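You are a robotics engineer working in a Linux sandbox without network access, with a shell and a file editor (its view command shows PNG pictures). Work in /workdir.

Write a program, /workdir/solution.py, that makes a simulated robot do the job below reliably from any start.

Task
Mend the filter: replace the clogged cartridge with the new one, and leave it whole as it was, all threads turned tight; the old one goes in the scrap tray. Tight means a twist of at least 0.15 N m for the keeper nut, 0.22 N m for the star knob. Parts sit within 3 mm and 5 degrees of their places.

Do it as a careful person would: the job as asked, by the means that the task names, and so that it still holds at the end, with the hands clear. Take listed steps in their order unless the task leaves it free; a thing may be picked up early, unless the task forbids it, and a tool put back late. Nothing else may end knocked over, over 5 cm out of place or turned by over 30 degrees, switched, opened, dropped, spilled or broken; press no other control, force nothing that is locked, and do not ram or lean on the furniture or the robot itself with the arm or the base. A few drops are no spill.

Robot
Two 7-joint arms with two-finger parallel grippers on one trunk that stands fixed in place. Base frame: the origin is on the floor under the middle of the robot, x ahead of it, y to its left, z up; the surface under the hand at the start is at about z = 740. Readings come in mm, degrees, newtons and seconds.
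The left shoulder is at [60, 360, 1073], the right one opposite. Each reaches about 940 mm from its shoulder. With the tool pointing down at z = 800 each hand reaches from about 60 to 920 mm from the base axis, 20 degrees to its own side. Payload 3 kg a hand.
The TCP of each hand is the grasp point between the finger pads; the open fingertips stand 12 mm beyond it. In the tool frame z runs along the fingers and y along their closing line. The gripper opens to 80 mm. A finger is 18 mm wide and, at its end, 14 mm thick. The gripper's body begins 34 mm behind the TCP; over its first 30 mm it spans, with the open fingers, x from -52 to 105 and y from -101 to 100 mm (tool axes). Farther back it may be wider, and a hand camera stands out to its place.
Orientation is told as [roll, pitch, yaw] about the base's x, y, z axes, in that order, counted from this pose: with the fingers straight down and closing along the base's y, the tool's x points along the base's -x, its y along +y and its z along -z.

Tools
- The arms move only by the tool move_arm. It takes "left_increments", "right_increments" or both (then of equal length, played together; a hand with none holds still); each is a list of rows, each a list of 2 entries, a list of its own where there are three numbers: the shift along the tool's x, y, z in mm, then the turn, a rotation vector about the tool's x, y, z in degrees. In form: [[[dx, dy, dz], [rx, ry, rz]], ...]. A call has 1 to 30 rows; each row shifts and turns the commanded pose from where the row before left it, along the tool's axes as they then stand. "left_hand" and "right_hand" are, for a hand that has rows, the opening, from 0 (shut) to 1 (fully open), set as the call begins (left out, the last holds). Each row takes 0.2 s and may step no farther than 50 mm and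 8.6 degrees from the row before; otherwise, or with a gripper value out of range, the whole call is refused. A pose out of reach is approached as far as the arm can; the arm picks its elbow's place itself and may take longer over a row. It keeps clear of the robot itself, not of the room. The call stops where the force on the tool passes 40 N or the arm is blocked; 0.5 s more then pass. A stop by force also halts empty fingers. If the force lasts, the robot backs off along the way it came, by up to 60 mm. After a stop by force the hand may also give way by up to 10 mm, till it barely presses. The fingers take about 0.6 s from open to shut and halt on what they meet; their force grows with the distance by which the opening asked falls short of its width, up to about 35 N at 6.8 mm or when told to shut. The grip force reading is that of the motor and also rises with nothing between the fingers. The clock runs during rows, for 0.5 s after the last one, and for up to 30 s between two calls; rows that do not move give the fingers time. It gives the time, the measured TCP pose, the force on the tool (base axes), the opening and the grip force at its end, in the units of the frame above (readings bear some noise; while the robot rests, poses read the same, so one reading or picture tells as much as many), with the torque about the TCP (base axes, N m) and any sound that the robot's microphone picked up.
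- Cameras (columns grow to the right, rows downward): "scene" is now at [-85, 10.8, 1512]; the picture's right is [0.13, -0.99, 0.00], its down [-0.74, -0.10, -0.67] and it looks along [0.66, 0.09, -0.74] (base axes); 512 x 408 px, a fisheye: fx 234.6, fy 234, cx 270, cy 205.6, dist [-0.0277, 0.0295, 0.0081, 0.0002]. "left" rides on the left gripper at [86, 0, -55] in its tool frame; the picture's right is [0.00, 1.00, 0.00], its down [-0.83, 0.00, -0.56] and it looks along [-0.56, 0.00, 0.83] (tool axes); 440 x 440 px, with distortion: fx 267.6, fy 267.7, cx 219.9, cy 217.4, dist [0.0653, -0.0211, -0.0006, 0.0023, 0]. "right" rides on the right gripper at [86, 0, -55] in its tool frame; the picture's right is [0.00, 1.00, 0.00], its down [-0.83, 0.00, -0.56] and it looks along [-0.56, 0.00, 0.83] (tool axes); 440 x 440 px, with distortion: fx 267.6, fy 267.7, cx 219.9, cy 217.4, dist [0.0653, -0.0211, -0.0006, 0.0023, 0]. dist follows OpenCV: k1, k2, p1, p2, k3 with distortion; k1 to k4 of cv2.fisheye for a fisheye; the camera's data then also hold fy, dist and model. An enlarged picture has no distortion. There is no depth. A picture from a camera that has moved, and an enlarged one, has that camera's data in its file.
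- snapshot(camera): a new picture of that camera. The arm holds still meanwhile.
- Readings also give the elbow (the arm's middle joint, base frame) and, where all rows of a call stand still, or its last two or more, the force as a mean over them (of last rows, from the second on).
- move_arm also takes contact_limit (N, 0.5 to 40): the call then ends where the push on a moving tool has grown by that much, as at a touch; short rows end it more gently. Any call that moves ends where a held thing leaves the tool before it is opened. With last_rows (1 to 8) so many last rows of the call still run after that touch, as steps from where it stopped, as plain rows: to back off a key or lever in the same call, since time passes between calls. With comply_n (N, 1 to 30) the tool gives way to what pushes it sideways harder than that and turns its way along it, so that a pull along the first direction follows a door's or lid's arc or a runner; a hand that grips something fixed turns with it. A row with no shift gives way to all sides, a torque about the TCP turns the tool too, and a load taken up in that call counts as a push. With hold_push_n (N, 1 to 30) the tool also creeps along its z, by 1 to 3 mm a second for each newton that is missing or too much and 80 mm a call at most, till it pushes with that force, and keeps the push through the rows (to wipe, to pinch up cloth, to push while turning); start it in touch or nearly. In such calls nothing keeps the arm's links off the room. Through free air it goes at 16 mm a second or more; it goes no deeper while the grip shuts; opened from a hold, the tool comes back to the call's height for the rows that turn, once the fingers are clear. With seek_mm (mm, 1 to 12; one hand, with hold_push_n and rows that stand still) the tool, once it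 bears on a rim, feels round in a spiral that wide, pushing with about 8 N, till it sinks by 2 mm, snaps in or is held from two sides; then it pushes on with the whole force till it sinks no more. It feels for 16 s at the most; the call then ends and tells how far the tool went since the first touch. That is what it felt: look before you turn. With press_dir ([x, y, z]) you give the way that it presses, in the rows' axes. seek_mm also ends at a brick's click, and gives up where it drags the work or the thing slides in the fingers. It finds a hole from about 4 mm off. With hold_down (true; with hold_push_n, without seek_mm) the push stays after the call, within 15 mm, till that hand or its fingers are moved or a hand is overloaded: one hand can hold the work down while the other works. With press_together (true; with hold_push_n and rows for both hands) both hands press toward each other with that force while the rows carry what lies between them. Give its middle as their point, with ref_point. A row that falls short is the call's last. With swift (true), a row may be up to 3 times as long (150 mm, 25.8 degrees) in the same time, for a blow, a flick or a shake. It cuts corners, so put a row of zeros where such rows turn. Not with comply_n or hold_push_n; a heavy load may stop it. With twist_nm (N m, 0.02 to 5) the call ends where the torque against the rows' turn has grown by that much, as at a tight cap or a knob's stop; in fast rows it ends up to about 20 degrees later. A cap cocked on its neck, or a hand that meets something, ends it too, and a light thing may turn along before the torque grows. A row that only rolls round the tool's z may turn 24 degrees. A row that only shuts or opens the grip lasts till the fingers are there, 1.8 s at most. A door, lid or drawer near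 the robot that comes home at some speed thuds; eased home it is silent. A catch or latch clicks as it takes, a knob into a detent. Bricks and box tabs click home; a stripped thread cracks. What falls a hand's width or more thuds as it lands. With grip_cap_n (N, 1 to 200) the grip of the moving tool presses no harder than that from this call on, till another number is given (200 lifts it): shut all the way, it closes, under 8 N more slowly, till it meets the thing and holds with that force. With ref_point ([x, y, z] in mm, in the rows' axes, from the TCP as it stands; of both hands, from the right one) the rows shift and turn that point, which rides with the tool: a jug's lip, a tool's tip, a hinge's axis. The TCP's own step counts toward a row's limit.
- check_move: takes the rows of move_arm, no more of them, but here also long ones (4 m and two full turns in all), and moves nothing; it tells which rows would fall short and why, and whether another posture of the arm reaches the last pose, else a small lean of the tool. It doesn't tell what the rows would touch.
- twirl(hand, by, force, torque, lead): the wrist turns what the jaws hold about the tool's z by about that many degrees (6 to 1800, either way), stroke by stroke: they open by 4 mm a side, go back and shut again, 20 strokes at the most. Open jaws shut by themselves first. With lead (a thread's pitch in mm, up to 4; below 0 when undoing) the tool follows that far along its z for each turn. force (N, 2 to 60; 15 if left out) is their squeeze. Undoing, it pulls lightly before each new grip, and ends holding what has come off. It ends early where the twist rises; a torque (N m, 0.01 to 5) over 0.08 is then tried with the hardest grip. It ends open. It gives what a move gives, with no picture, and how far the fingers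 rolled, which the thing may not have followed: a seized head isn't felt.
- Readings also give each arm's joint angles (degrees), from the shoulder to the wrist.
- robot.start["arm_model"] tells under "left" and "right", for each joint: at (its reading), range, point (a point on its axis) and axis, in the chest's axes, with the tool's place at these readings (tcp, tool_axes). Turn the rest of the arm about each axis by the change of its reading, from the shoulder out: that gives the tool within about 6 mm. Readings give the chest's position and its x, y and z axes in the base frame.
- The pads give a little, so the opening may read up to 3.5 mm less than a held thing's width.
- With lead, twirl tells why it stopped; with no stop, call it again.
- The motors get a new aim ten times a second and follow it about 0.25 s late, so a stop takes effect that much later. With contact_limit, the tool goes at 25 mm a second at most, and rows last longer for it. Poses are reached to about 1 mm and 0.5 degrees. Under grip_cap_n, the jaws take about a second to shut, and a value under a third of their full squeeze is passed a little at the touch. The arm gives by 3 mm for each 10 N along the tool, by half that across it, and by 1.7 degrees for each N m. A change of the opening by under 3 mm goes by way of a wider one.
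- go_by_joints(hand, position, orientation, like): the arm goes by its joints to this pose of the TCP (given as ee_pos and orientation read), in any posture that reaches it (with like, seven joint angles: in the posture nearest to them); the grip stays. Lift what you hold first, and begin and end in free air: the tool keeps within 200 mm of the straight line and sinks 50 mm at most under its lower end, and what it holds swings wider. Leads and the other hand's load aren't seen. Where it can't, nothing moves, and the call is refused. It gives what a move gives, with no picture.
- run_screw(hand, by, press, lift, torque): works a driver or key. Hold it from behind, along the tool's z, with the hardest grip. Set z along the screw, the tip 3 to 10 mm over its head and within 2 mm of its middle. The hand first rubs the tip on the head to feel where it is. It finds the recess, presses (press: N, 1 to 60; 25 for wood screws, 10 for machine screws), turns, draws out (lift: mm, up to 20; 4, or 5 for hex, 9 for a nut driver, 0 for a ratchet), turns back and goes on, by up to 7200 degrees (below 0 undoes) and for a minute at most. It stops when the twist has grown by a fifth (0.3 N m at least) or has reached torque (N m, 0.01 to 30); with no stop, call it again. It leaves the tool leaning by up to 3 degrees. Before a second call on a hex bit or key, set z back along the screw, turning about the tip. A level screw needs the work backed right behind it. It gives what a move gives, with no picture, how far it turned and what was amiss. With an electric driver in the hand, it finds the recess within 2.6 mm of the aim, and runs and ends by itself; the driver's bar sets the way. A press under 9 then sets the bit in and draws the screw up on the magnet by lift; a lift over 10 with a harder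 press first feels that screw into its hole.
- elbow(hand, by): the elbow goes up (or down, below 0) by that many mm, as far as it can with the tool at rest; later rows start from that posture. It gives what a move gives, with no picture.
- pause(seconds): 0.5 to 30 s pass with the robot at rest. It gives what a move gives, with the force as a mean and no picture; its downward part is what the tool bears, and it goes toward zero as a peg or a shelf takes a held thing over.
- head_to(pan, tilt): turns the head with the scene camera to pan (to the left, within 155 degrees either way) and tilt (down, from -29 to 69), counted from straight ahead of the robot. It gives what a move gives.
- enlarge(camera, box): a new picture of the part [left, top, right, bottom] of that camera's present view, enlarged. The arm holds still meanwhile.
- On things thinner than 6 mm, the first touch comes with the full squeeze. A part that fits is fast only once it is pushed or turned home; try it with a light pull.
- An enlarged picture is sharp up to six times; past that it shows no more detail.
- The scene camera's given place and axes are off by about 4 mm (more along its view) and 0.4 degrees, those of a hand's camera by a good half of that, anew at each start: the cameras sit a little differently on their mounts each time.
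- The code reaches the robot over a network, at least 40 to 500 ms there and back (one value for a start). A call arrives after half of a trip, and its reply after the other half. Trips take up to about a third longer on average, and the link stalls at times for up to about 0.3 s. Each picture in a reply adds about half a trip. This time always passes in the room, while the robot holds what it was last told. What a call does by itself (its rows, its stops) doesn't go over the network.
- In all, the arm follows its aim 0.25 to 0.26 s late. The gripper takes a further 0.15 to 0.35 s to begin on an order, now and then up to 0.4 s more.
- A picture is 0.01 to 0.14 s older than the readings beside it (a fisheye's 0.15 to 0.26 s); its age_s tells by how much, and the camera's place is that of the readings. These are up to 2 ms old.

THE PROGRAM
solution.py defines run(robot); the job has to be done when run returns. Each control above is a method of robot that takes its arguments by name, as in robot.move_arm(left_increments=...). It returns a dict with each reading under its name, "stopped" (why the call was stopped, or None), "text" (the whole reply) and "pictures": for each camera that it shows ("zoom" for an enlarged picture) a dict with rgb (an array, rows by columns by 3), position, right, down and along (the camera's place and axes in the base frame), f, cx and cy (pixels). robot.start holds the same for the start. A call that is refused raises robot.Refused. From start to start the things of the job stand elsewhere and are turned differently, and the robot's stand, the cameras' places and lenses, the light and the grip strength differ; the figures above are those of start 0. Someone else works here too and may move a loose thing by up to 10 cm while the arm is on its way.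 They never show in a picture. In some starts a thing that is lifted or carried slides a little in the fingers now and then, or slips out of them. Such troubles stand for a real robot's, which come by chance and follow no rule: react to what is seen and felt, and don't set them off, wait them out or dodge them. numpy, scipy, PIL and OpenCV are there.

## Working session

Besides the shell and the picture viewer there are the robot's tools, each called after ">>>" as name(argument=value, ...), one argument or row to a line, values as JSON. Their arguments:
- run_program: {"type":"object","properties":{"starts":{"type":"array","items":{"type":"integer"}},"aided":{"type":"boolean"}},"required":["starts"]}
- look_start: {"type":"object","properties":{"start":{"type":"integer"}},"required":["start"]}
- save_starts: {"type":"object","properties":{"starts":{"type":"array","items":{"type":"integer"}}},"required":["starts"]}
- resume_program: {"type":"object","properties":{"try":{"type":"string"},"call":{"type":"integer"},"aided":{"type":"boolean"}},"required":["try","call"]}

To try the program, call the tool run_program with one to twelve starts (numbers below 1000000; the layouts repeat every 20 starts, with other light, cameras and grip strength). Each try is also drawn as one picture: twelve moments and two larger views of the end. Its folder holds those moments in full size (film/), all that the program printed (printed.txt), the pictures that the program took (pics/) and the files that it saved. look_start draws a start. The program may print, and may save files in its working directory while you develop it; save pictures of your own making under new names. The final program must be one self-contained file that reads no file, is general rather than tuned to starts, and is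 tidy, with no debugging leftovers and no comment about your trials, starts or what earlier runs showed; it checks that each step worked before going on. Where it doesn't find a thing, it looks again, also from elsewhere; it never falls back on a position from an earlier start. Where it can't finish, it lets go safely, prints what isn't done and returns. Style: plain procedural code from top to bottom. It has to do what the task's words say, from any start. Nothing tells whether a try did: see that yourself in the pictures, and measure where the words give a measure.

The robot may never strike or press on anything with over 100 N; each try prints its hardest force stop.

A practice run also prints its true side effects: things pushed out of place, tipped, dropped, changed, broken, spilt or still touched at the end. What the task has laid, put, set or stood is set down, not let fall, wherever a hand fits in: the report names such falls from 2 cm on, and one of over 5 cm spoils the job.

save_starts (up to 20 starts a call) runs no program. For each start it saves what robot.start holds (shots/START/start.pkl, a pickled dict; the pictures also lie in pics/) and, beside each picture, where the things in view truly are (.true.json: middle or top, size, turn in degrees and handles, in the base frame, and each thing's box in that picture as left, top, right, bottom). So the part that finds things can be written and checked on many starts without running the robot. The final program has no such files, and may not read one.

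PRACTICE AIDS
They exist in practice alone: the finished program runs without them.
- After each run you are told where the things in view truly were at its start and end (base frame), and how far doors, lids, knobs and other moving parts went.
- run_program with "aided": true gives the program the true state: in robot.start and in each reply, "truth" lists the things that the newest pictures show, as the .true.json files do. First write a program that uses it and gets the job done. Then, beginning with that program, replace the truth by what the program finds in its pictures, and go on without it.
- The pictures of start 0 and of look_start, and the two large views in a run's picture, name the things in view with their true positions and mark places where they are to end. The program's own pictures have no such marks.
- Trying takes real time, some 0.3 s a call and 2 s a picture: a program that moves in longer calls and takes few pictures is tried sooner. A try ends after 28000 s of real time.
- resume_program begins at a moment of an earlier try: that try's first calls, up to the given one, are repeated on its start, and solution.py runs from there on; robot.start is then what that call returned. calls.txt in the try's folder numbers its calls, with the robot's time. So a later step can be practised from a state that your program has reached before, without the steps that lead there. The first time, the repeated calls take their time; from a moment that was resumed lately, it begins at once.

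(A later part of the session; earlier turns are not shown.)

View /workdir/pics/m0.png

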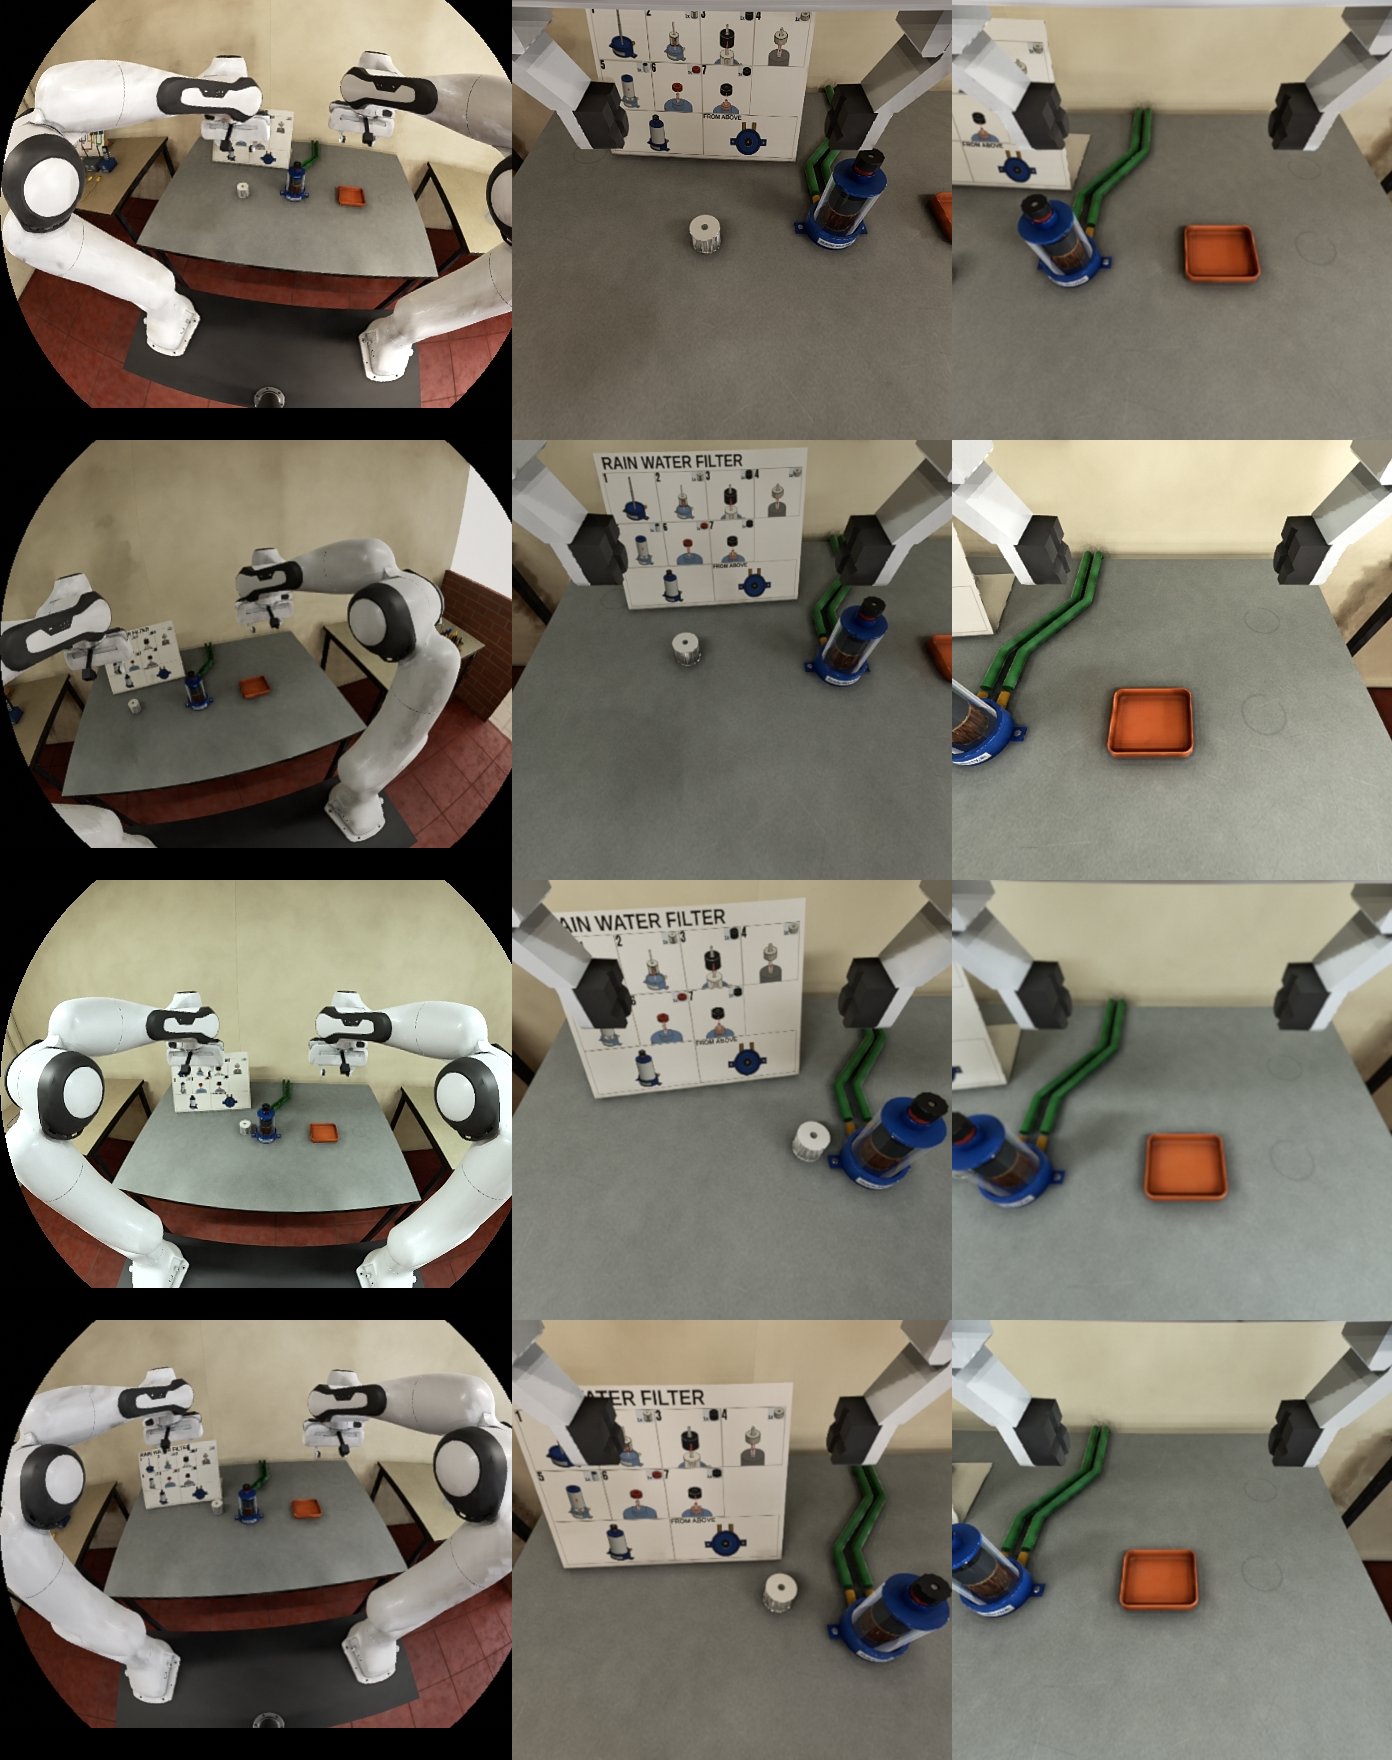

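```bash
mkdir -p /workdir/dev; cd /workdir; cat > dev/lib.py <<'EOF'
import numpy as np, cv2, pickle
from scipy.spatial.transform import Rotation as Rot
from PIL import Image
R0 = np.diag([-1.0, 1.0, -1.0])
S = {}
def rot(roll=0, pitch=0, yaw=0):
    return Rot.from_euler('xyz', [roll, pitch, yaw], degrees=True).as_matrix() @ R0
def upd(r):
    S['r'] = r
    return r
def pose(h):
    r = S['r']
    return np.array(r[h + '_ee_pos'], float), rot(*r[h + '_orientation'])
def rows_to(p0, Ra, p1, Rb, step=40, astep=8):
    rv = Rot.from_matrix(Ra.T @ Rb).as_rotvec()
    n = int(max(1, np.ceil(np.linalg.norm(p1 - p0) / step), np.ceil(np.degrees(np.linalg.norm(rv)) / astep)))
    rows = []; R = Ra
    for i in range(n):
        rows.append([(R.T @ (p1 - p0) / n).tolist(), (np.degrees(rv) / n).tolist()])
        R = R @ Rot.from_rotvec(rv / n).as_matrix()
    return rows
def show(h, tag, r=None):
    r = r or S['r']
    print(tag, 't', r['time_s'], r[h + '_ee_pos'], r[h + '_orientation'], 'F', r[h + '_ft_force'], 'T', r[h + '_wrist_torque'], 'op', r[h + '_opening'], r[h + '_finger_force'], 'J', r[h+'_joint angles'], 'stop', r['stopped'])
def goto(robot, h, p, R, step=40, grip=None, **kw):
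    p0, Ra = pose(h)
    rows = rows_to(p0, Ra, np.array(p, float), R, step)
    for i in range(0, len(rows), 30):
        a = {h + '_increments': rows[i:i + 30]}
        if grip is not None: a[h + '_hand'] = grip / 80
        r = upd(robot.move_arm(**a, **kw))
        if r['stopped']: break
    show(h, 'goto %s' % np.round(p,1))
    return r
def grip(robot, h, w, n=1, **kw):
    r = upd(robot.move_arm(**{h + '_increments': [[[0,0,0],[0,0,0]]]*n, h + '_hand': w/80}, **kw))
    show(h, 'grip %s' % w)
    return r
def project(pic, P):
    d = np.atleast_2d(P) - pic['position']
    c = np.stack([d @ pic['right'], d @ pic['down'], d @ pic['along']], 1)
    K = np.array([[pic['f'], 0, pic['cx']], [0, pic.get('fy', pic['f']), pic['cy']], [0, 0, 1]])
    if pic.get('model') == 'fisheye':
        return cv2.fisheye.projectPoints(c[None], np.zeros(3), np.zeros(3), K, np.array(pic['dist'], float))[0][0]
    return cv2.projectPoints(c, np.zeros(3), np.zeros(3), K, np.array(pic.get('dist', np.zeros(5)), float))[0][:, 0]
def keep(name, pic, r=None):
    Image.fromarray(pic['rgb']).save(name + '.png')
    pickle.dump((pic, {k: v for k, v in S['r'].items() if k != 'pictures'}, (r or {}).get('truth')), open(name + '.pkl', 'wb'))
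def snap(robot, cam, name):
    r = robot.snapshot(camera=cam)
    keep(name, r['pictures'][cam], r)
    if 'truth' in r: print('TRUTH', name, [(t['name'], t.get('centre'), t.get('size'), t.get('yaw'), t.get('tilt')) for t in (r['truth']['things'] if isinstance(r['truth'], dict) else r['truth'])])
    return r['pictures'][cam]
def zoom(robot, cam, pic, P, half, name):
    u, v = project(pic, np.array(P, float))[0]
    H, W = pic['rgb'].shape[:2]
    u = np.clip(u, half, W - half); v = np.clip(v, half, H - half)
    r = robot.enlarge(camera=cam, box=[int(u - half), int(v - half), int(u + half), int(v + half)])
    keep(name, r['pictures']['zoom'], r)
    return r
EOF
cat dev/lib.py > solution.py; cat >> solution.py <<'EOF'
def run(robot):
    upd(robot.start)
    r = goto(robot, 'left', [640, 230, 960], rot(0, -30, 0))
    print(r['text']); print(r.keys(), r['pictures'].keys())
    pic = snap(robot, 'left', 'leaf')
    r = zoom(robot, 'left', pic, [900, 220, 870], 200, 'leafz')
    print(r['text']); print({k: (v if k != 'rgb' else v.shape) for k, v in r['pictures']['zoom'].items()})
    i=0
    for y in (330, 130):
        for z in (930, 850):
            zoom(robot, 'left', pic, [900, y, z], 90, 'leafz%d' % i); i+=1
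    goto(robot, 'left', [500, 400, 1100], rot())
    goto(robot, 'right', [560, 0, 930], rot(0, -25, 0))
    pic = snap(robot, 'right', 'side')
    zoom(robot, 'right', pic, [685, 0, 840], 130, 'sidez')
    zoom(robot, 'right', pic, [685, 0, 890], 60, 'sidez2')
    goto(robot, 'right', [685, 0, 980], rot(0, 0, 0))
    pic = snap(robot, 'right', 'top')
    zoom(robot, 'right', pic, [685, 0, 910], 80, 'topz')
    r = upd(robot.head_to(pan=0, tilt=42))
    print(r['text'], r['pictures'].keys())
    pic = snap(robot, 'scene', 'scene')
    zoom(robot, 'scene', pic, [685, 0, 850], 40, 'scenez')
EOF
```

```text
(no output)
```

>>> run_program(
  starts=[0],
  aided=true,
)

```text
start 0: the program ran to its end; ended at 13 s after 18 calls; force stops 0; side effects: none; picture: runs/003_start0/film.png
truly, at the start (base frame, mm): new cartridge middle [655.0, 234.0, 765.0], turned 123.0 degrees; carbon block middle [685.0, 0.0, 838.0], turned -90.0 degrees; filter bowl middle [685.0, 0.0, 833.0], turned -90.0 degrees; sealing collar middle [685.0, 0.0, 901.0], turned -90.0 degrees; star knob middle [685.0, 0.0, 914.0], turned -90.0 degrees; clogged cartridge middle [685.0, 0.0, 795.0], turned -90.0 degrees; scrap top [700.0, -270.0, 744.0], turned -90.0 degrees; scrap tray middle [700.0, -270.0, 752.0], turned -90.0 degrees
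truly, at the end (base frame, mm): new cartridge middle [655.0, 234.0, 765.0], turned 123.0 degrees; carbon block middle [685.0, 0.0, 838.0], turned -90.0 degrees; filter bowl middle [685.0, 0.0, 833.0], turned -90.0 degrees; sealing collar middle [685.0, 0.0, 901.0], turned -90.0 degrees; keeper nut middle [685.0, 0.0, 863.0], turned -90.0 degrees; star knob middle [685.0, 0.0, 914.0], turned -90.0 degrees; clogged cartridge middle [685.0, 0.0, 795.0], turned -90.0 degrees; scrap top [700.0, -270.0, 744.0], turned -90.0 degrees; scrap tray middle [700.0, -270.0, 752.0], turned -90.0 degrees; leaflet middle [970.0, 249.0, 873.0], turned -93.0 degrees
 863.0], [32.0, 30.0, 14.0], -90.0, 0), ('star knob', [685.0, 0.0, 914.0], [34.0, 32.0, 16.0], -90.0, 0), ('clogged cartridge', [685.0, 0.0, 795.0], [52.0, 52.0, 50.0], -90.0, 0), ('scrap', None, [124.0, 104.0], -90.0, None), ('scrap tray', [700.0, -270.0, 752.0], [130.0, 110.0, 25.0], -90.0, 0)]
goto [685   0 980] t 10.4 [685.4, 1.4, 978.9] [0.0, 0.1, 0.1] F [0.0, 0.2, -0.2] T [0.01, -0.04, -0.03] op 80.0 0.0 J [16.8, 37.6, 17.9, 79.4, -11.8, 65.0, 36.1] stop None
TRUTH top [('new cartridge', [655.0, 234.0, 765.0], [52.0, 52.0, 50.0], 123.0, 0), ('carbon block', [685.0, 0.0, 838.0], [52.0, 52.0, 36.0], -90.0, 0), ('filter bowl', [685.0, 0.0, 833.0], [75.0, 75.0, 127.0], -90.0, 0), ('sealing collar', [685.0, 0.0, 901.0], [26.0, 25.0, 9.0], -90.0, 0), ('keeper nut', [685.0, 0.0, 863.0], [32.0, 30.0, 14.0], -90.0, 0), ('star knob', [685.0, 0.0, 914.0], [34.0, 32.0, 16.0], -90.0, 0), ('clogged cartridge', [685.0, 0.0, 795.0], [52.0, 52.0, 50.0], -90.0, 0), ('scrap', None, [124.0, 104.0], -90.0, None), ('scrap tray', [700.0, -270.0, 752.0], [130.0, 110.0, 25.0], -90.0, 0), ('leaflet', [970.0, 249.0, 873.0], [420.0, 193.0, 265.0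], -93.0, 0)]
time_s: 12.2
left_ee_pos: [498.9, 400.7, 1100.5]
left_orientation: [-0.2, 0.0, 0.0]
left_ft_force: [-1.4, 0.3, -0.4]
left_wrist_torque: [0.02, 0.0, 0.01]
left_opening: 80.2
left_finger_force: 0.1
left_joint angles: [-4.8, -19.7, -0.5, 135.3, 0.0, 64.5, -5.2]
left_elbow: [30.0, 358.1, 1398.4]
right_ee_pos: [685.4, 1.1, 978.5]
right_orientation: [0.0, 0.0, 0.0]
right_ft_force: [-0.2, 0.4, -0.1]
right_wrist_torque: [0.01, -0.01, 0.01]
right_opening: 80.0
right_finger_force: 0.2
right_joint angles: [16.8, 37.4, 17.8, 79.6, -11.9, 64.8, 36.2]
right_elbow: [296.1, -261.2, 1276.1]
chest position: [-0.1, -0.2, 1072.8]
chest axes: [[1.0, 0.0, 0.0], [0.0, 1.0, 0.0], [0.0, 0.0, 1.0]]
head pan, tilt: [-0.1, 42.0] dict_keys([])
TRUTH scene [('new cartridge', [655.0, 234.0, 765.0], [52.0, 52.0, 50.0], 123.0, 0), ('carbon block', [685.0, 0.0, 838.0], [52.0, 52.0, 36.0], -90.0, 0), ('filter bowl', [685.0, 0.0, 833.0], [75.0, 75.0, 127.0], -90.0, 0), ('sealing collar', [685.0, 0.0, 901.0], [26.0, 25.0, 9.0], -90.0, 0), ('star knob', [685.0, 0.0, 914.0], [34.0, 32.0, 16.0], -90.0, 0), ('clogged cartridge', [685.0, 0.0, 795.0], [52.0, 52.0, 50.0], -90.0, 0), ('scrap', None, [124.0, 104.0], -90.0, None), ('scrap tray', [700.0, -270.0, 752.0], [130.0, 110.0, 25.0], -90.0, 0), ('leaflet', [970.0, 249.0, 873.0], [420.0, 193.0, 265.0], -93.0, 0)]
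```

```bash
cd /workdir/runs/003_start0; ls . pics; grep -v TRUTH printed.txt | cut -c1-600 | head -60; cat calls.txt | cut -c1-150
cat > /workdir/dev/mont.py <<'EOF'
import sys
from PIL import Image, ImageDraw
# mont.py out cols size rot files...
out, cols, size, rot = sys.argv[1], int(sys.argv[2]), int(sys.argv[3]), int(sys.argv[4])
fs = sys.argv[5:]
rows = (len(fs) + cols - 1) // cols
im = Image.new('RGB', (cols * size, rows * size))
for i, f in enumerate(fs):
    a = Image.open(f).convert('RGB')
    if rot and 'scene' not in f: a = a.rotate(rot)
    s = size / max(a.size)
    a = a.resize((int(a.size[0] * s), int(a.size[1] * s)), Image.LANCZOS)
    ImageDraw.Draw(a).text((2, 2), '/'.join(f.split('/')[-2:])[-40:], fill=(255, 255, 0))
    im.paste(a, (i % cols * size, i // cols * size))
im.save('/workdir/pics/' + out + '.png')
EOF
python3 /workdir/dev/mont.py a 2 600 180 leafz0.png leafz2.png leafz1.png leafz3.png;  python3 /workdir/dev/mont.py b 3 440 180 side.png sidez.png sidez2.png top.png topz.png scenez.png
```

```text
.:
calls.txt
film
film.png
leaf.pkl
leaf.png
leafz.pkl
leafz.png
leafz0.pkl
leafz0.png
leafz1.pkl
leafz1.png
leafz2.pkl
leafz2.png
leafz3.pkl
leafz3.png
pics
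printed.txt
scene.pkl
scene.png
scenez.pkl
scenez.png
side.pkl
side.png
sidez.pkl
sidez.png
sidez2.pkl
sidez2.png
solution.py
top.pkl
top.png
topz.pkl
topz.png

pics:
000_left.json
000_left.png
000_right.json
000_right.png
000_scene.json
000_scene.png
002_left.json
002_left.png
003_zoom.json
003_zoom.png
004_zoom.json
004_zoom.png
005_zoom.json
005_zoom.png
006_zoom.json
006_zoom.png
007_zoom.json
007_zoom.png
011_right.json
011_right.png
012_zoom.json
012_zoom.png
013_zoom.json
013_zoom.png
015_right.json
015_right.png
016_zoom.json
016_zoom.png
019_scene.json
019_scene.png
020_zoom.json
020_zoom.png
goto [640 230 960] t 2.0 [641.7, 230.5, 956.9] [0.1, -30.1, -0.1] F [0.2, 0.9, -1.1] T [0.03, 0.0, 0.05] op 80.2 0.0 J [8.6, 10.5, 0.4, 133.8, -37.9, 7.5, 45.4] stop None
time_s: 2.0
left_ee_pos: [641.7, 230.5, 956.9]
left_orientation: [0.1, -30.1, -0.1]
left_ft_force: [0.2, 0.9, -1.1]
left_wrist_torque: [0.03, 0.0, 0.05]
left_opening: 80.2
left_finger_force: 0.0
left_joint angles: [8.6, 10.5, 0.4, 133.8, -37.9, 7.5, 45.4]
left_elbow: [199.4, 342.0, 1368.5]
right_ee_pos: [550.4, -179.8, 1144.9]
right_orientation: [0.0, 0.0, 0.0]
right_ft_force: [0.7, 0.8, 0.7]
right_wrist_torque: [0.0, 0.01, -0.03]
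right_opening: 80.0
right_finger_force: 0.0
right_joint angles: [13.9, -6.9, 6.0, 115.5, 0.8, 71.3, 19.6]
right_elbow: [97.5, -343.0, 1398.6]
left joints allow a turn about the tool's z of: [270.0, -150.0]
chest position: [0.0, -0.2, 1072.8]
chest axes: [[1.0, 0.0, -0.0001], [0.0, 1.0, 0.0], [0.0001, 0.0, 1.0]]
head pan, tilt: [7.7, 48.0]
dict_keys(['stopped', 'text', 'time_s', 'left_ee_pos', 'left_orientation', 'left_ft_force', 'left_wrist_torque', 'left_opening', 'left_finger_force', 'left_joint angles', 'left_elbow', 'right_ee_pos', 'right_orientation', 'right_ft_force', 'right_wrist_torque', 'right_opening', 'right_finger_force', 'right_joint angles', 'right_elbow', "left joints allow a turn about the tool's z of", 'chest position', 'chest axes', 'head pan, tilt', 'truth', 'pictures']) dict_keys([])
1.13 times; it has an f, cx and cy of its own
{'position': array([540. , 229. , 962.5]), 'right': array([0.0019, 1.    , 0.0013]), 'down': array([ 0.434 , -0.0021,  0.9009]), 'along': array([ 0.9009, -0.0011, -0.434 ]), 'f': 302.7, 'cx': 228.2, 'cy': 195.8, 'age_s': 0.055, 'rgb': (440, 440, 3)}
goto [ 500  400 1100] t 5.8 [498.9, 400.7, 1100.5] [-0.4, -0.2, -0.1] F [0.5, -0.6, 0.4] T [-0.02, 0.05, 0.0] op 80.2 0.2 J [-4.9, -19.9, -0.5, 135.4, 0.2, 64.3, -5.5] stop None
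goto [560   0 930] t 8.0 [558.8, 1.0, 931.3] [0.0, -25.0, -0.1] F [0.4, -0.1, 0.1] T [-0.04, 0.02, 0.01] op 80.0 0.1 J [27.8, 16.8, 8.2, 124.0, -43.1, 24.6, 72.8] stop None
goto [685   0 980] t 10.4 [685.4, 1.4, 978.9] [0.0, 0.1, 0.1] F [0.0, 0.2, -0.2] T [0.01, -0.04, -0.03] op 80.0 0.0 J [16.8, 37.6, 17.9, 79.4, -11.8, 65.0, 36.1] stop None
time_s: 12.2
left_ee_pos: [498.9, 400.7, 1100.5]
left_orientation: [-0.2, 0.0, 0.0]
left_ft_force: [-1.4, 0.3, -0.4]
left_wrist_torque: [0.02, 0.0, 0.01]
left_opening: 80.2
left_finger_force: 0.1
left_joint angles: [-4.8, -19.7, -0.5, 135.3, 0.0, 64.5, -5.2]
left_elbow: [30.0, 358.1, 1398.4]
right_ee_pos: [685.4, 1.1, 978.5]
right_orientation: [0.0, 0.0, 0.0]
right_ft_force: [-0.2, 0.4, -0.1]
right_wrist_torque: [0.01, -0.01, 0.01]
right_opening: 80.0
right_finger_force: 0.2
right_joint angles: [16.8, 37.4, 17.8, 79.6, -11.9, 64.8, 36.2]
right_elbow: [296.1, -261.2, 1276.1]
chest position: [-0.1, -0.2, 1072.8]
chest axes: [[1.0, 0.0, 0.0], [0.0, 1.0, 0.0], [0.0, 0.0, 1.0]]
head pan, tilt: [-0.1, 42.0] dict_keys([])
1 2.0 s move_arm
2 2.1 s snapshot
3 2.4 s enlarge
4 2.7 s enlarge
5 3.0 s enlarge
6 3.3 s enlarge
7 3.6 s enlarge
8 5.8 s move_arm
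9 8.0 s move_arm
10 8.1 s snapshot
11 8.4 s enlarge
12 8.8 s enlarge
13 10.4 s move_arm
14 10.5 s snapshot
15 10.8 s enlarge
16 12.2 s head_to
17 12.3 s snapshot
18 12.6 s enlarge
```

View /workdir/pics/a.png

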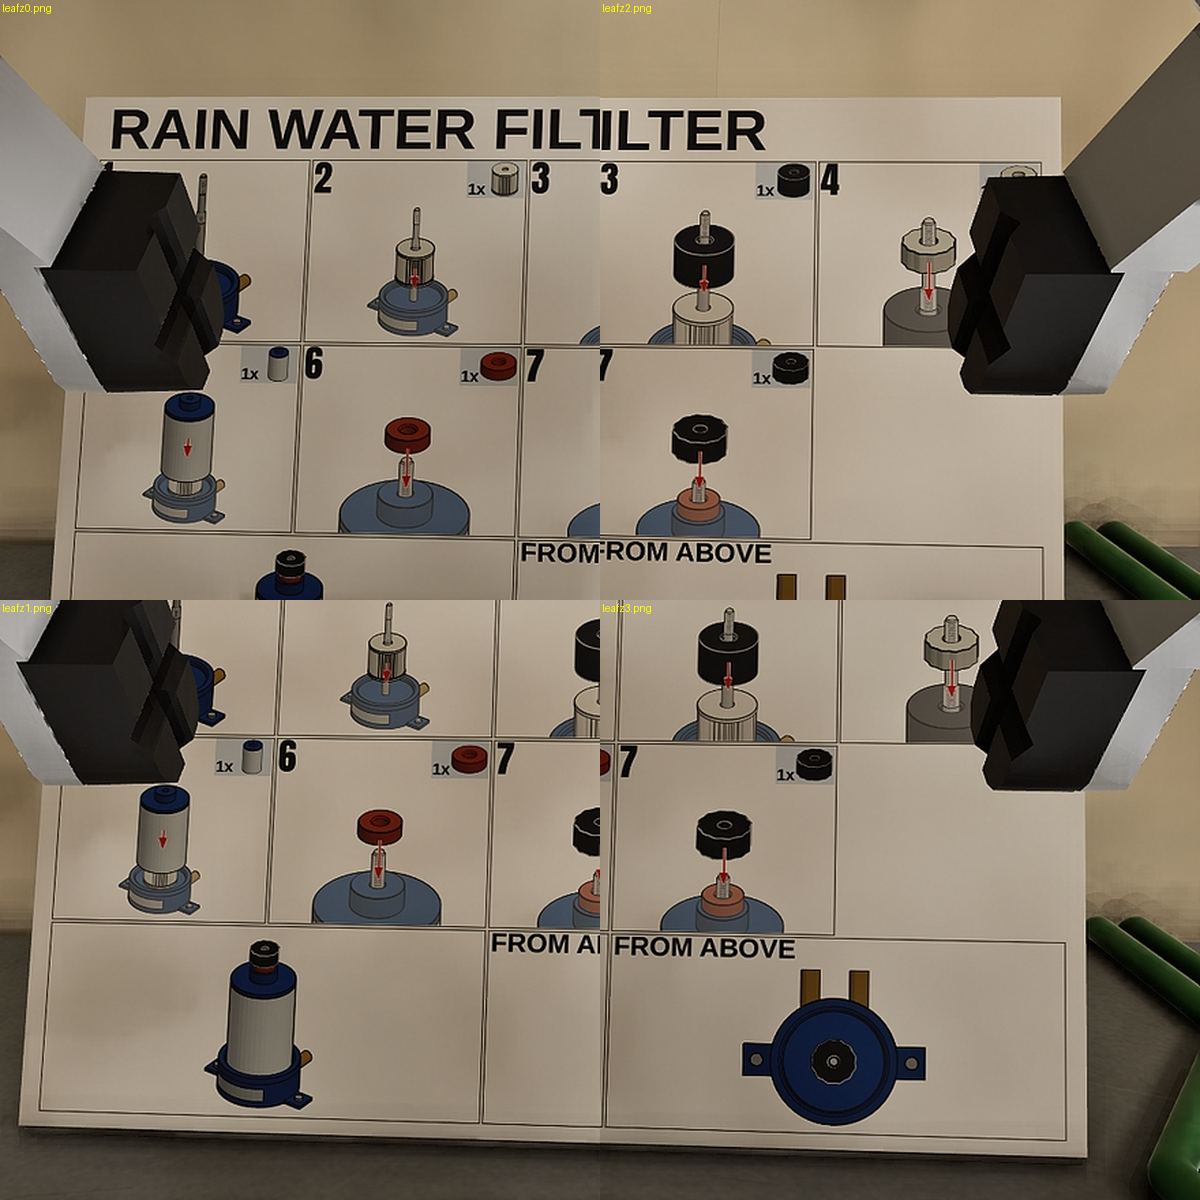

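View /workdir/pics/b.png

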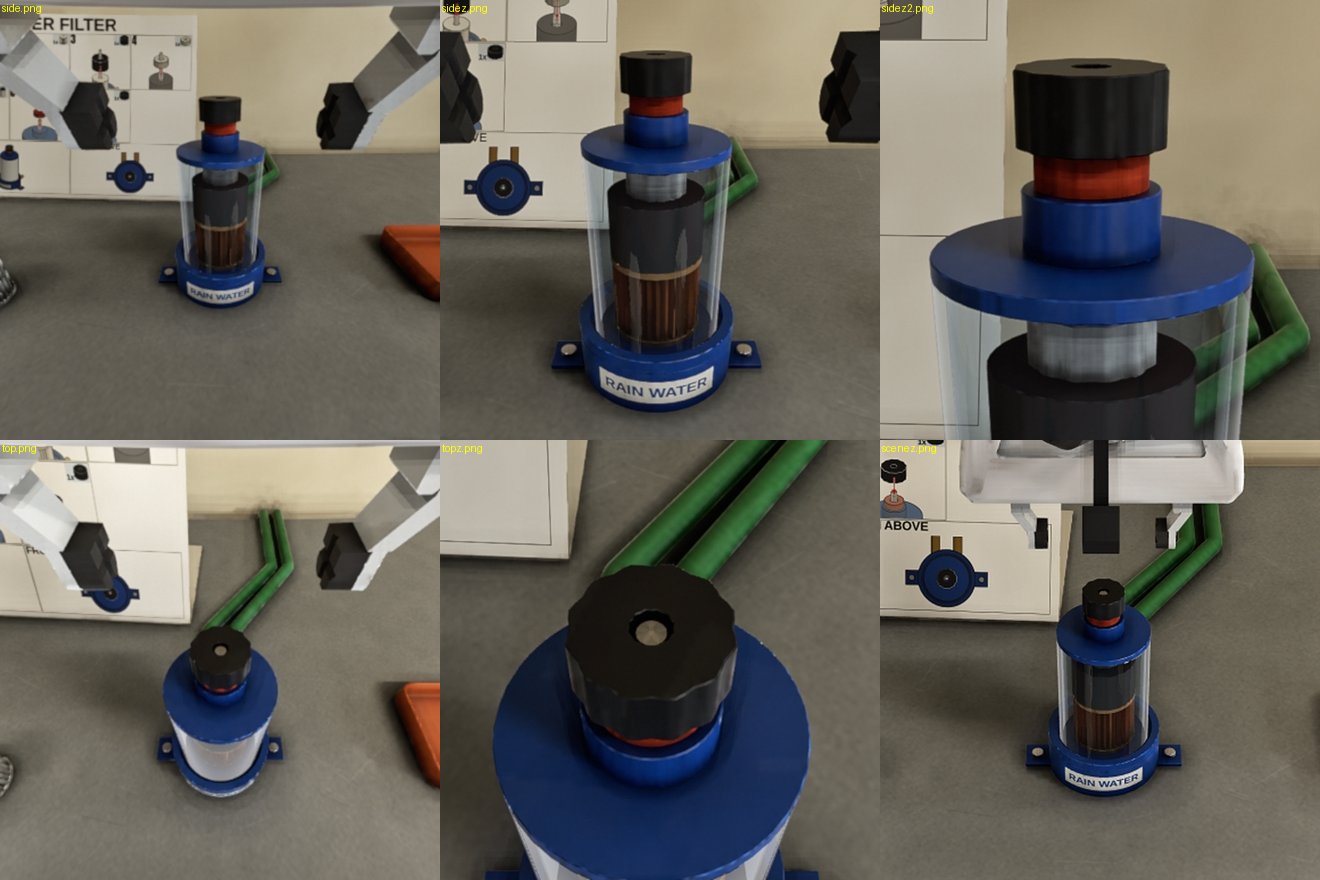

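```bash
cd /workdir; cat dev/lib.py > solution.py; cat >> solution.py <<'EOF'
def extra(r):
    print('   TEXT', [l for l in r['text'].split('\n') if not l.startswith(('left_','right_','chest','head','time'))])
def run(robot):
    upd(robot.start)
    goto(robot, 'right', [560, -150, 1050], rot(0, 0, 0))
    # left camera looks along -y at the right hand
    goto(robot, 'left', [560, 150, 1130], rot(0, -56, -90))
    pic = snap(robot, 'left', 'hand')
    zoom(robot, 'left', pic, [545, -150, 1100], 75, 'handz')
    grip(robot, 'right', 30)
    goto(robot, 'right', [560, -150, 1050], rot(0, 0, 90))
    pic = snap(robot, 'left', 'hand2')
    zoom(robot, 'left', pic, [560, -150, 1100], 85, 'hand2z')
    goto(robot, 'left', [560, 300, 1130], rot(0, 0, 0))
    goto(robot, 'right', [685, 0, 980], rot(0, 0, 0), grip=50)
    goto(robot, 'right', [685, 0, 940], rot(0, 0, 0), step=10)
    goto(robot, 'right', [685, 0, 919], rot(0, 0, 0), step=5)
    r = upd(robot.pause(seconds=1)); show('right','pause'); extra(r)
    grip(robot, 'right', 0)
    pic = snap(robot, 'right', 'knobgrip')
    for i in range(4):
        r = upd(robot.twirl(hand='right', by=-720, force=30, lead=-2)); show('right','twirl'); extra(r)
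        pic = snap(robot, 'right', 'tw%d'%i)
        if r['right_finger_force'] > 5: break
EOF
```

```text
(no output)
```

>>> run_program(
  starts=[0],
  aided=true,
)

```text
start 0: the program ran to its end; ended at 228 s after 23 calls; force stops 0; side effects: rf knob is still touched; picture: runs/004_start0/film.png
truly, at the start (base frame, mm): new cartridge middle [655.0, 234.0, 765.0], turned 123.0 degrees; carbon block middle [685.0, 0.0, 838.0], turned -90.0 degrees; filter bowl middle [685.0, 0.0, 833.0], turned -90.0 degrees; sealing collar middle [685.0, 0.0, 901.0], turned -90.0 degrees; star knob middle [685.0, 0.0, 914.0], turned -90.0 degrees; clogged cartridge middle [685.0, 0.0, 795.0], turned -90.0 degrees; scrap top [700.0, -270.0, 744.0], turned -90.0 degrees; scrap tray middle [700.0, -270.0, 752.0], turned -90.0 degrees
truly, at the end (base frame, mm): new cartridge middle [655.0, 234.0, 765.0], turned 123.0 degrees; carbon block middle [685.0, 0.0, 838.0], turned -90.0 degrees; filter bowl middle [685.0, 0.0, 833.0], turned -90.0 degrees; sealing collar middle [685.0, 0.0, 901.0], turned -90.0 degrees; star knob middle [685.0, 0.0, 927.0], turned 149.0 degrees; clogged cartridge middle [685.0, 0.0, 795.0], turned -90.0 degrees; scrap top [700.0, -270.0, 744.0], turned -90.0 degrees; scrap tray middle [700.0, -270.0, 752.0], turned -90.0 degrees; leaflet middle [970.0, 249.0, 873.0], turned -93.0 degrees
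 op 51.3 0.0 J [6.4, 43.8, 31.7, 81.9, -25.0, 61.2, -138.3] stop None
   TEXT ['fingers rolled: -720.0', 'strokes: 5']
TRUTH tw1 [('new cartridge', [655.0, 234.0, 765.0], [52.0, 52.0, 50.0], 123.0, 0), ('carbon block', [685.0, 0.0, 838.0], [52.0, 52.0, 36.0], -90.0, 0), ('filter bowl', [685.0, 0.0, 833.0], [75.0, 75.0, 127.0], -90.0, 0), ('sealing collar', [685.0, 0.0, 901.0], [26.0, 25.0, 9.0], -90.0, 0), ('star knob', [685.0, 0.0, 919.0], [34.0, 32.0, 16.0], -90.0, 0), ('clogged cartridge', [685.0, 0.0, 795.0], [52.0, 52.0, 50.0], -90.0, 0), ('scrap', None, [124.0, 104.0], -90.0, None), ('scrap tray', [700.0, -270.0, 752.0], [130.0, 110.0, 25.0], -90.0, 0), ('leaflet', [970.0, 249.0, 873.0], [420.0, 193.0, 265.0], -93.0, 0)]
twirl t 208.4 [684.5, 0.0, 929.7] [-0.3, 0.8, -178.3] F [-0.4, 0.1, 0.1] T [0.02, -0.03, 0.03] op 51.2 0.1 J [5.9, 43.1, 32.0, 82.9, -24.8, 60.2, -138.7] stop None
   TEXT ['fingers rolled: -720.0', 'strokes: 5']
TRUTH tw2 [('new cartridge', [655.0, 234.0, 765.0], [52.0, 52.0, 50.0], 123.0, 0), ('carbon block', [685.0, 0.0, 838.0], [52.0, 52.0, 36.0], -90.0, 0), ('filter bowl', [685.0, 0.0, 833.0], [75.0, 75.0, 127.0], -90.0, 0), ('sealing collar', [685.0, 0.0, 901.0], [26.0, 25.0, 9.0], -90.0, 0), ('star knob', [685.0, 0.0, 921.0], [34.0, 32.0, 16.0], -90.0, 0), ('clogged cartridge', [685.0, 0.0, 795.0], [52.0, 52.0, 50.0], -90.0, 0), ('scrap', None, [124.0, 104.0], -90.0, None), ('scrap tray', [700.0, -270.0, 752.0], [130.0, 110.0, 25.0], -90.0, 0), ('leaflet', [970.0, 249.0, 873.0], [420.0, 193.0, 265.0], -93.0, 0)]
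twirl t 227.4 [684.6, -1.0, 934.9] [0.6, 0.8, -118.5] F [0.5, 1.0, -0.8] T [-0.02, -0.01, -0.02] op 33.0 27.5 J [-0.8, 46.1, 41.8, 82.4, -32.8, 62.9, -194.8] stop it has come off its thread and is still held
   TEXT ['fingers rolled: -240.0', 'strokes: 2', 'stopped: it has come off its thread and is still held']
TRUTH tw3 [('new cartridge', [655.0, 234.0, 765.0], [52.0, 52.0, 50.0], 123.0, 0), ('carbon block', [685.0, 0.0, 838.0], [52.0, 52.0, 36.0], -90.0, 0), ('filter bowl', [685.0, 0.0, 833.0], [75.0, 75.0, 127.0], -90.0, 0), ('sealing collar', [685.0, 0.0, 901.0], [26.0, 25.0, 9.0], -90.0, 0), ('star knob', [685.0, 0.0, 927.0], [34.0, 32.0, 16.0], 149.0, 1), ('clogged cartridge', [685.0, 0.0, 795.0], [52.0, 52.0, 50.0], -90.0, 0), ('scrap', None, [124.0, 104.0], -90.0, None), ('scrap tray', [700.0, -270.0, 752.0], [130.0, 110.0, 25.0], -90.0, 0), ('leaflet', [970.0, 249.0, 873.0], [420.0, 193.0, 265.0], -93.0, 0)]
```

```bash
cd /workdir/runs/004_start0; grep -v TRUTH printed.txt | cut -c1-260; grep -o "TRUTH [a-z0-9]*\|('star knob[^)]*)" printed.txt | paste - -; python3 /workdir/dev/mont.py a 2 640 180 handz.png hand2z.png knobgrip.png tw3.png
```

```text
goto [ 560 -150 1050] t 1.4 [562.3, -149.9, 1048.0] [0.0, 0.1, 0.0] F [0.4, 1.2, -0.4] T [0.03, 0.05, -0.01] op 80.0 0.1 J [15.1, 0.8, 7.7, 121.1, -0.1, 58.2, 22.8] stop None
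goto [ 560  150 1130] t 4.7 [560.4, 149.3, 1129.5] [0.3, -55.9, -90.3] F [0.0, -0.4, -0.5] T [-0.04, 0.03, 0.04] op 80.2 0.2 J [34.9, -6.7, -26.0, 126.5, 60.2, 65.2, -111.4] stop None
grip 30 t 6.9 [562.0, -150.0, 1048.4] [0.0, 0.0, 0.0] F [-0.3, 0.0, 0.1] T [0.01, 0.03, 0.01] op 30.2 0.0 J [15.1, 0.7, 7.7, 121.2, -0.1, 58.1, 22.8] stop None
goto [ 560 -150 1050] t 10.0 [558.2, -149.8, 1050.7] [0.1, 0.1, 90.1] F [-0.2, 1.0, -0.5] T [-0.01, 0.0, -0.01] op 30.2 0.1 J [14.7, 0.1, 8.2, 121.5, -0.1, 58.6, -67.2] stop None
goto [ 560  300 1130] t 13.8 [559.1, 300.6, 1130.4] [0.0, -0.2, -0.1] F [0.2, -0.4, 0.6] T [0.01, 0.0, -0.01] op 80.2 0.1 J [12.3, -10.1, -5.1, 121.2, -1.0, 68.7, 7.5] stop None
goto [685   0 980] t 16.8 [684.4, 0.7, 981.1] [-0.2, 0.1, 0.0] F [0.1, 0.0, 0.2] T [0.0, 0.05, 0.02] op 50.0 0.1 J [28.7, 35.9, 1.8, 79.9, -1.2, 64.4, 30.6] stop None
goto [685   0 940] t 18.4 [685.3, -0.0, 939.8] [0.2, -0.2, 0.3] F [0.2, -0.1, -0.2] T [0.01, 0.0, 0.02] op 50.0 0.0 J [28.5, 38.2, 1.9, 82.4, -1.2, 59.2, 30.3] stop None
goto [685   0 919] t 20.1 [685.0, 0.1, 919.1] [0.2, -0.1, -0.2] F [0.5, -0.7, -0.3] T [-0.02, -0.01, -0.02] op 50.0 0.1 J [28.6, 39.6, 1.8, 83.1, -1.2, 57.1, 30.8] stop None
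pause t 21.7 [685.0, 0.1, 918.8] [0.2, -0.1, -0.2] F [-0.5, 1.4, 0.2] T [0.04, 0.03, 0.0] op 50.0 0.0 J [28.6, 39.6, 1.8, 83.1, -1.2, 57.1, 30.8] stop None
   TEXT []
grip 0 t 22.9 [685.0, -0.0, 918.8] [0.2, -0.1, -0.2] F [-0.6, 1.0, 0.0] T [-0.13, 0.09, 0.02] op 33.1 35.2 J [28.6, 39.6, 1.8, 83.1, -1.2, 57.1, 30.7] stop None
twirl t 79.4 [684.5, 0.1, 922.2] [0.6, -0.1, -179.7] F [-0.2, 0.7, 0.6] T [0.0, -0.03, 0.0] op 51.3 0.1 J [6.4, 44.4, 31.8, 81.5, -25.4, 61.6, -137.1] stop None
   TEXT ['fingers rolled: -720.0', 'strokes: 5']
twirl t 144.2 [684.7, 0.0, 926.1] [0.3, 0.2, -178.7] F [0.2, 1.3, -0.1] T [0.01, 0.0, 0.01] op 51.3 0.0 J [6.4, 43.8, 31.7, 81.9, -25.0, 61.2, -138.3] stop None
   TEXT ['fingers rolled: -720.0', 'strokes: 5']
twirl t 208.4 [684.5, 0.0, 929.7] [-0.3, 0.8, -178.3] F [-0.4, 0.1, 0.1] T [0.02, -0.03, 0.03] op 51.2 0.1 J [5.9, 43.1, 32.0, 82.9, -24.8, 60.2, -138.7] stop None
   TEXT ['fingers rolled: -720.0', 'strokes: 5']
twirl t 227.4 [684.6, -1.0, 934.9] [0.6, 0.8, -118.5] F [0.5, 1.0, -0.8] T [-0.02, -0.01, -0.02] op 33.0 27.5 J [-0.8, 46.1, 41.8, 82.4, -32.8, 62.9, -194.8] stop it has come off its thread and is still held
   TEXT ['fingers rolled: -240.0', 'strokes: 2', 'stopped: it has come off its thread and is still held']
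TRUTH hand	('star knob', [685.0, 0.0, 914.0], [34.0, 32.0, 16.0], -90.0, 0)
TRUTH hand2	('star knob', [685.0, 0.0, 914.0], [34.0, 32.0, 16.0], -90.0, 0)
TRUTH knobgrip	('star knob', [685.0, 0.0, 914.0], [34.0, 32.0, 16.0], -90.0, 0)
TRUTH tw0	('star knob', [685.0, 0.0, 916.0], [34.0, 32.0, 16.0], -91.0, 0)
TRUTH tw1	('star knob', [685.0, 0.0, 919.0], [34.0, 32.0, 16.0], -90.0, 0)
TRUTH tw2	('star knob', [685.0, 0.0, 921.0], [34.0, 32.0, 16.0], -90.0, 0)
TRUTH tw3	('star knob', [685.0, 0.0, 927.0], [34.0, 32.0, 16.0], 149.0, 1)
```

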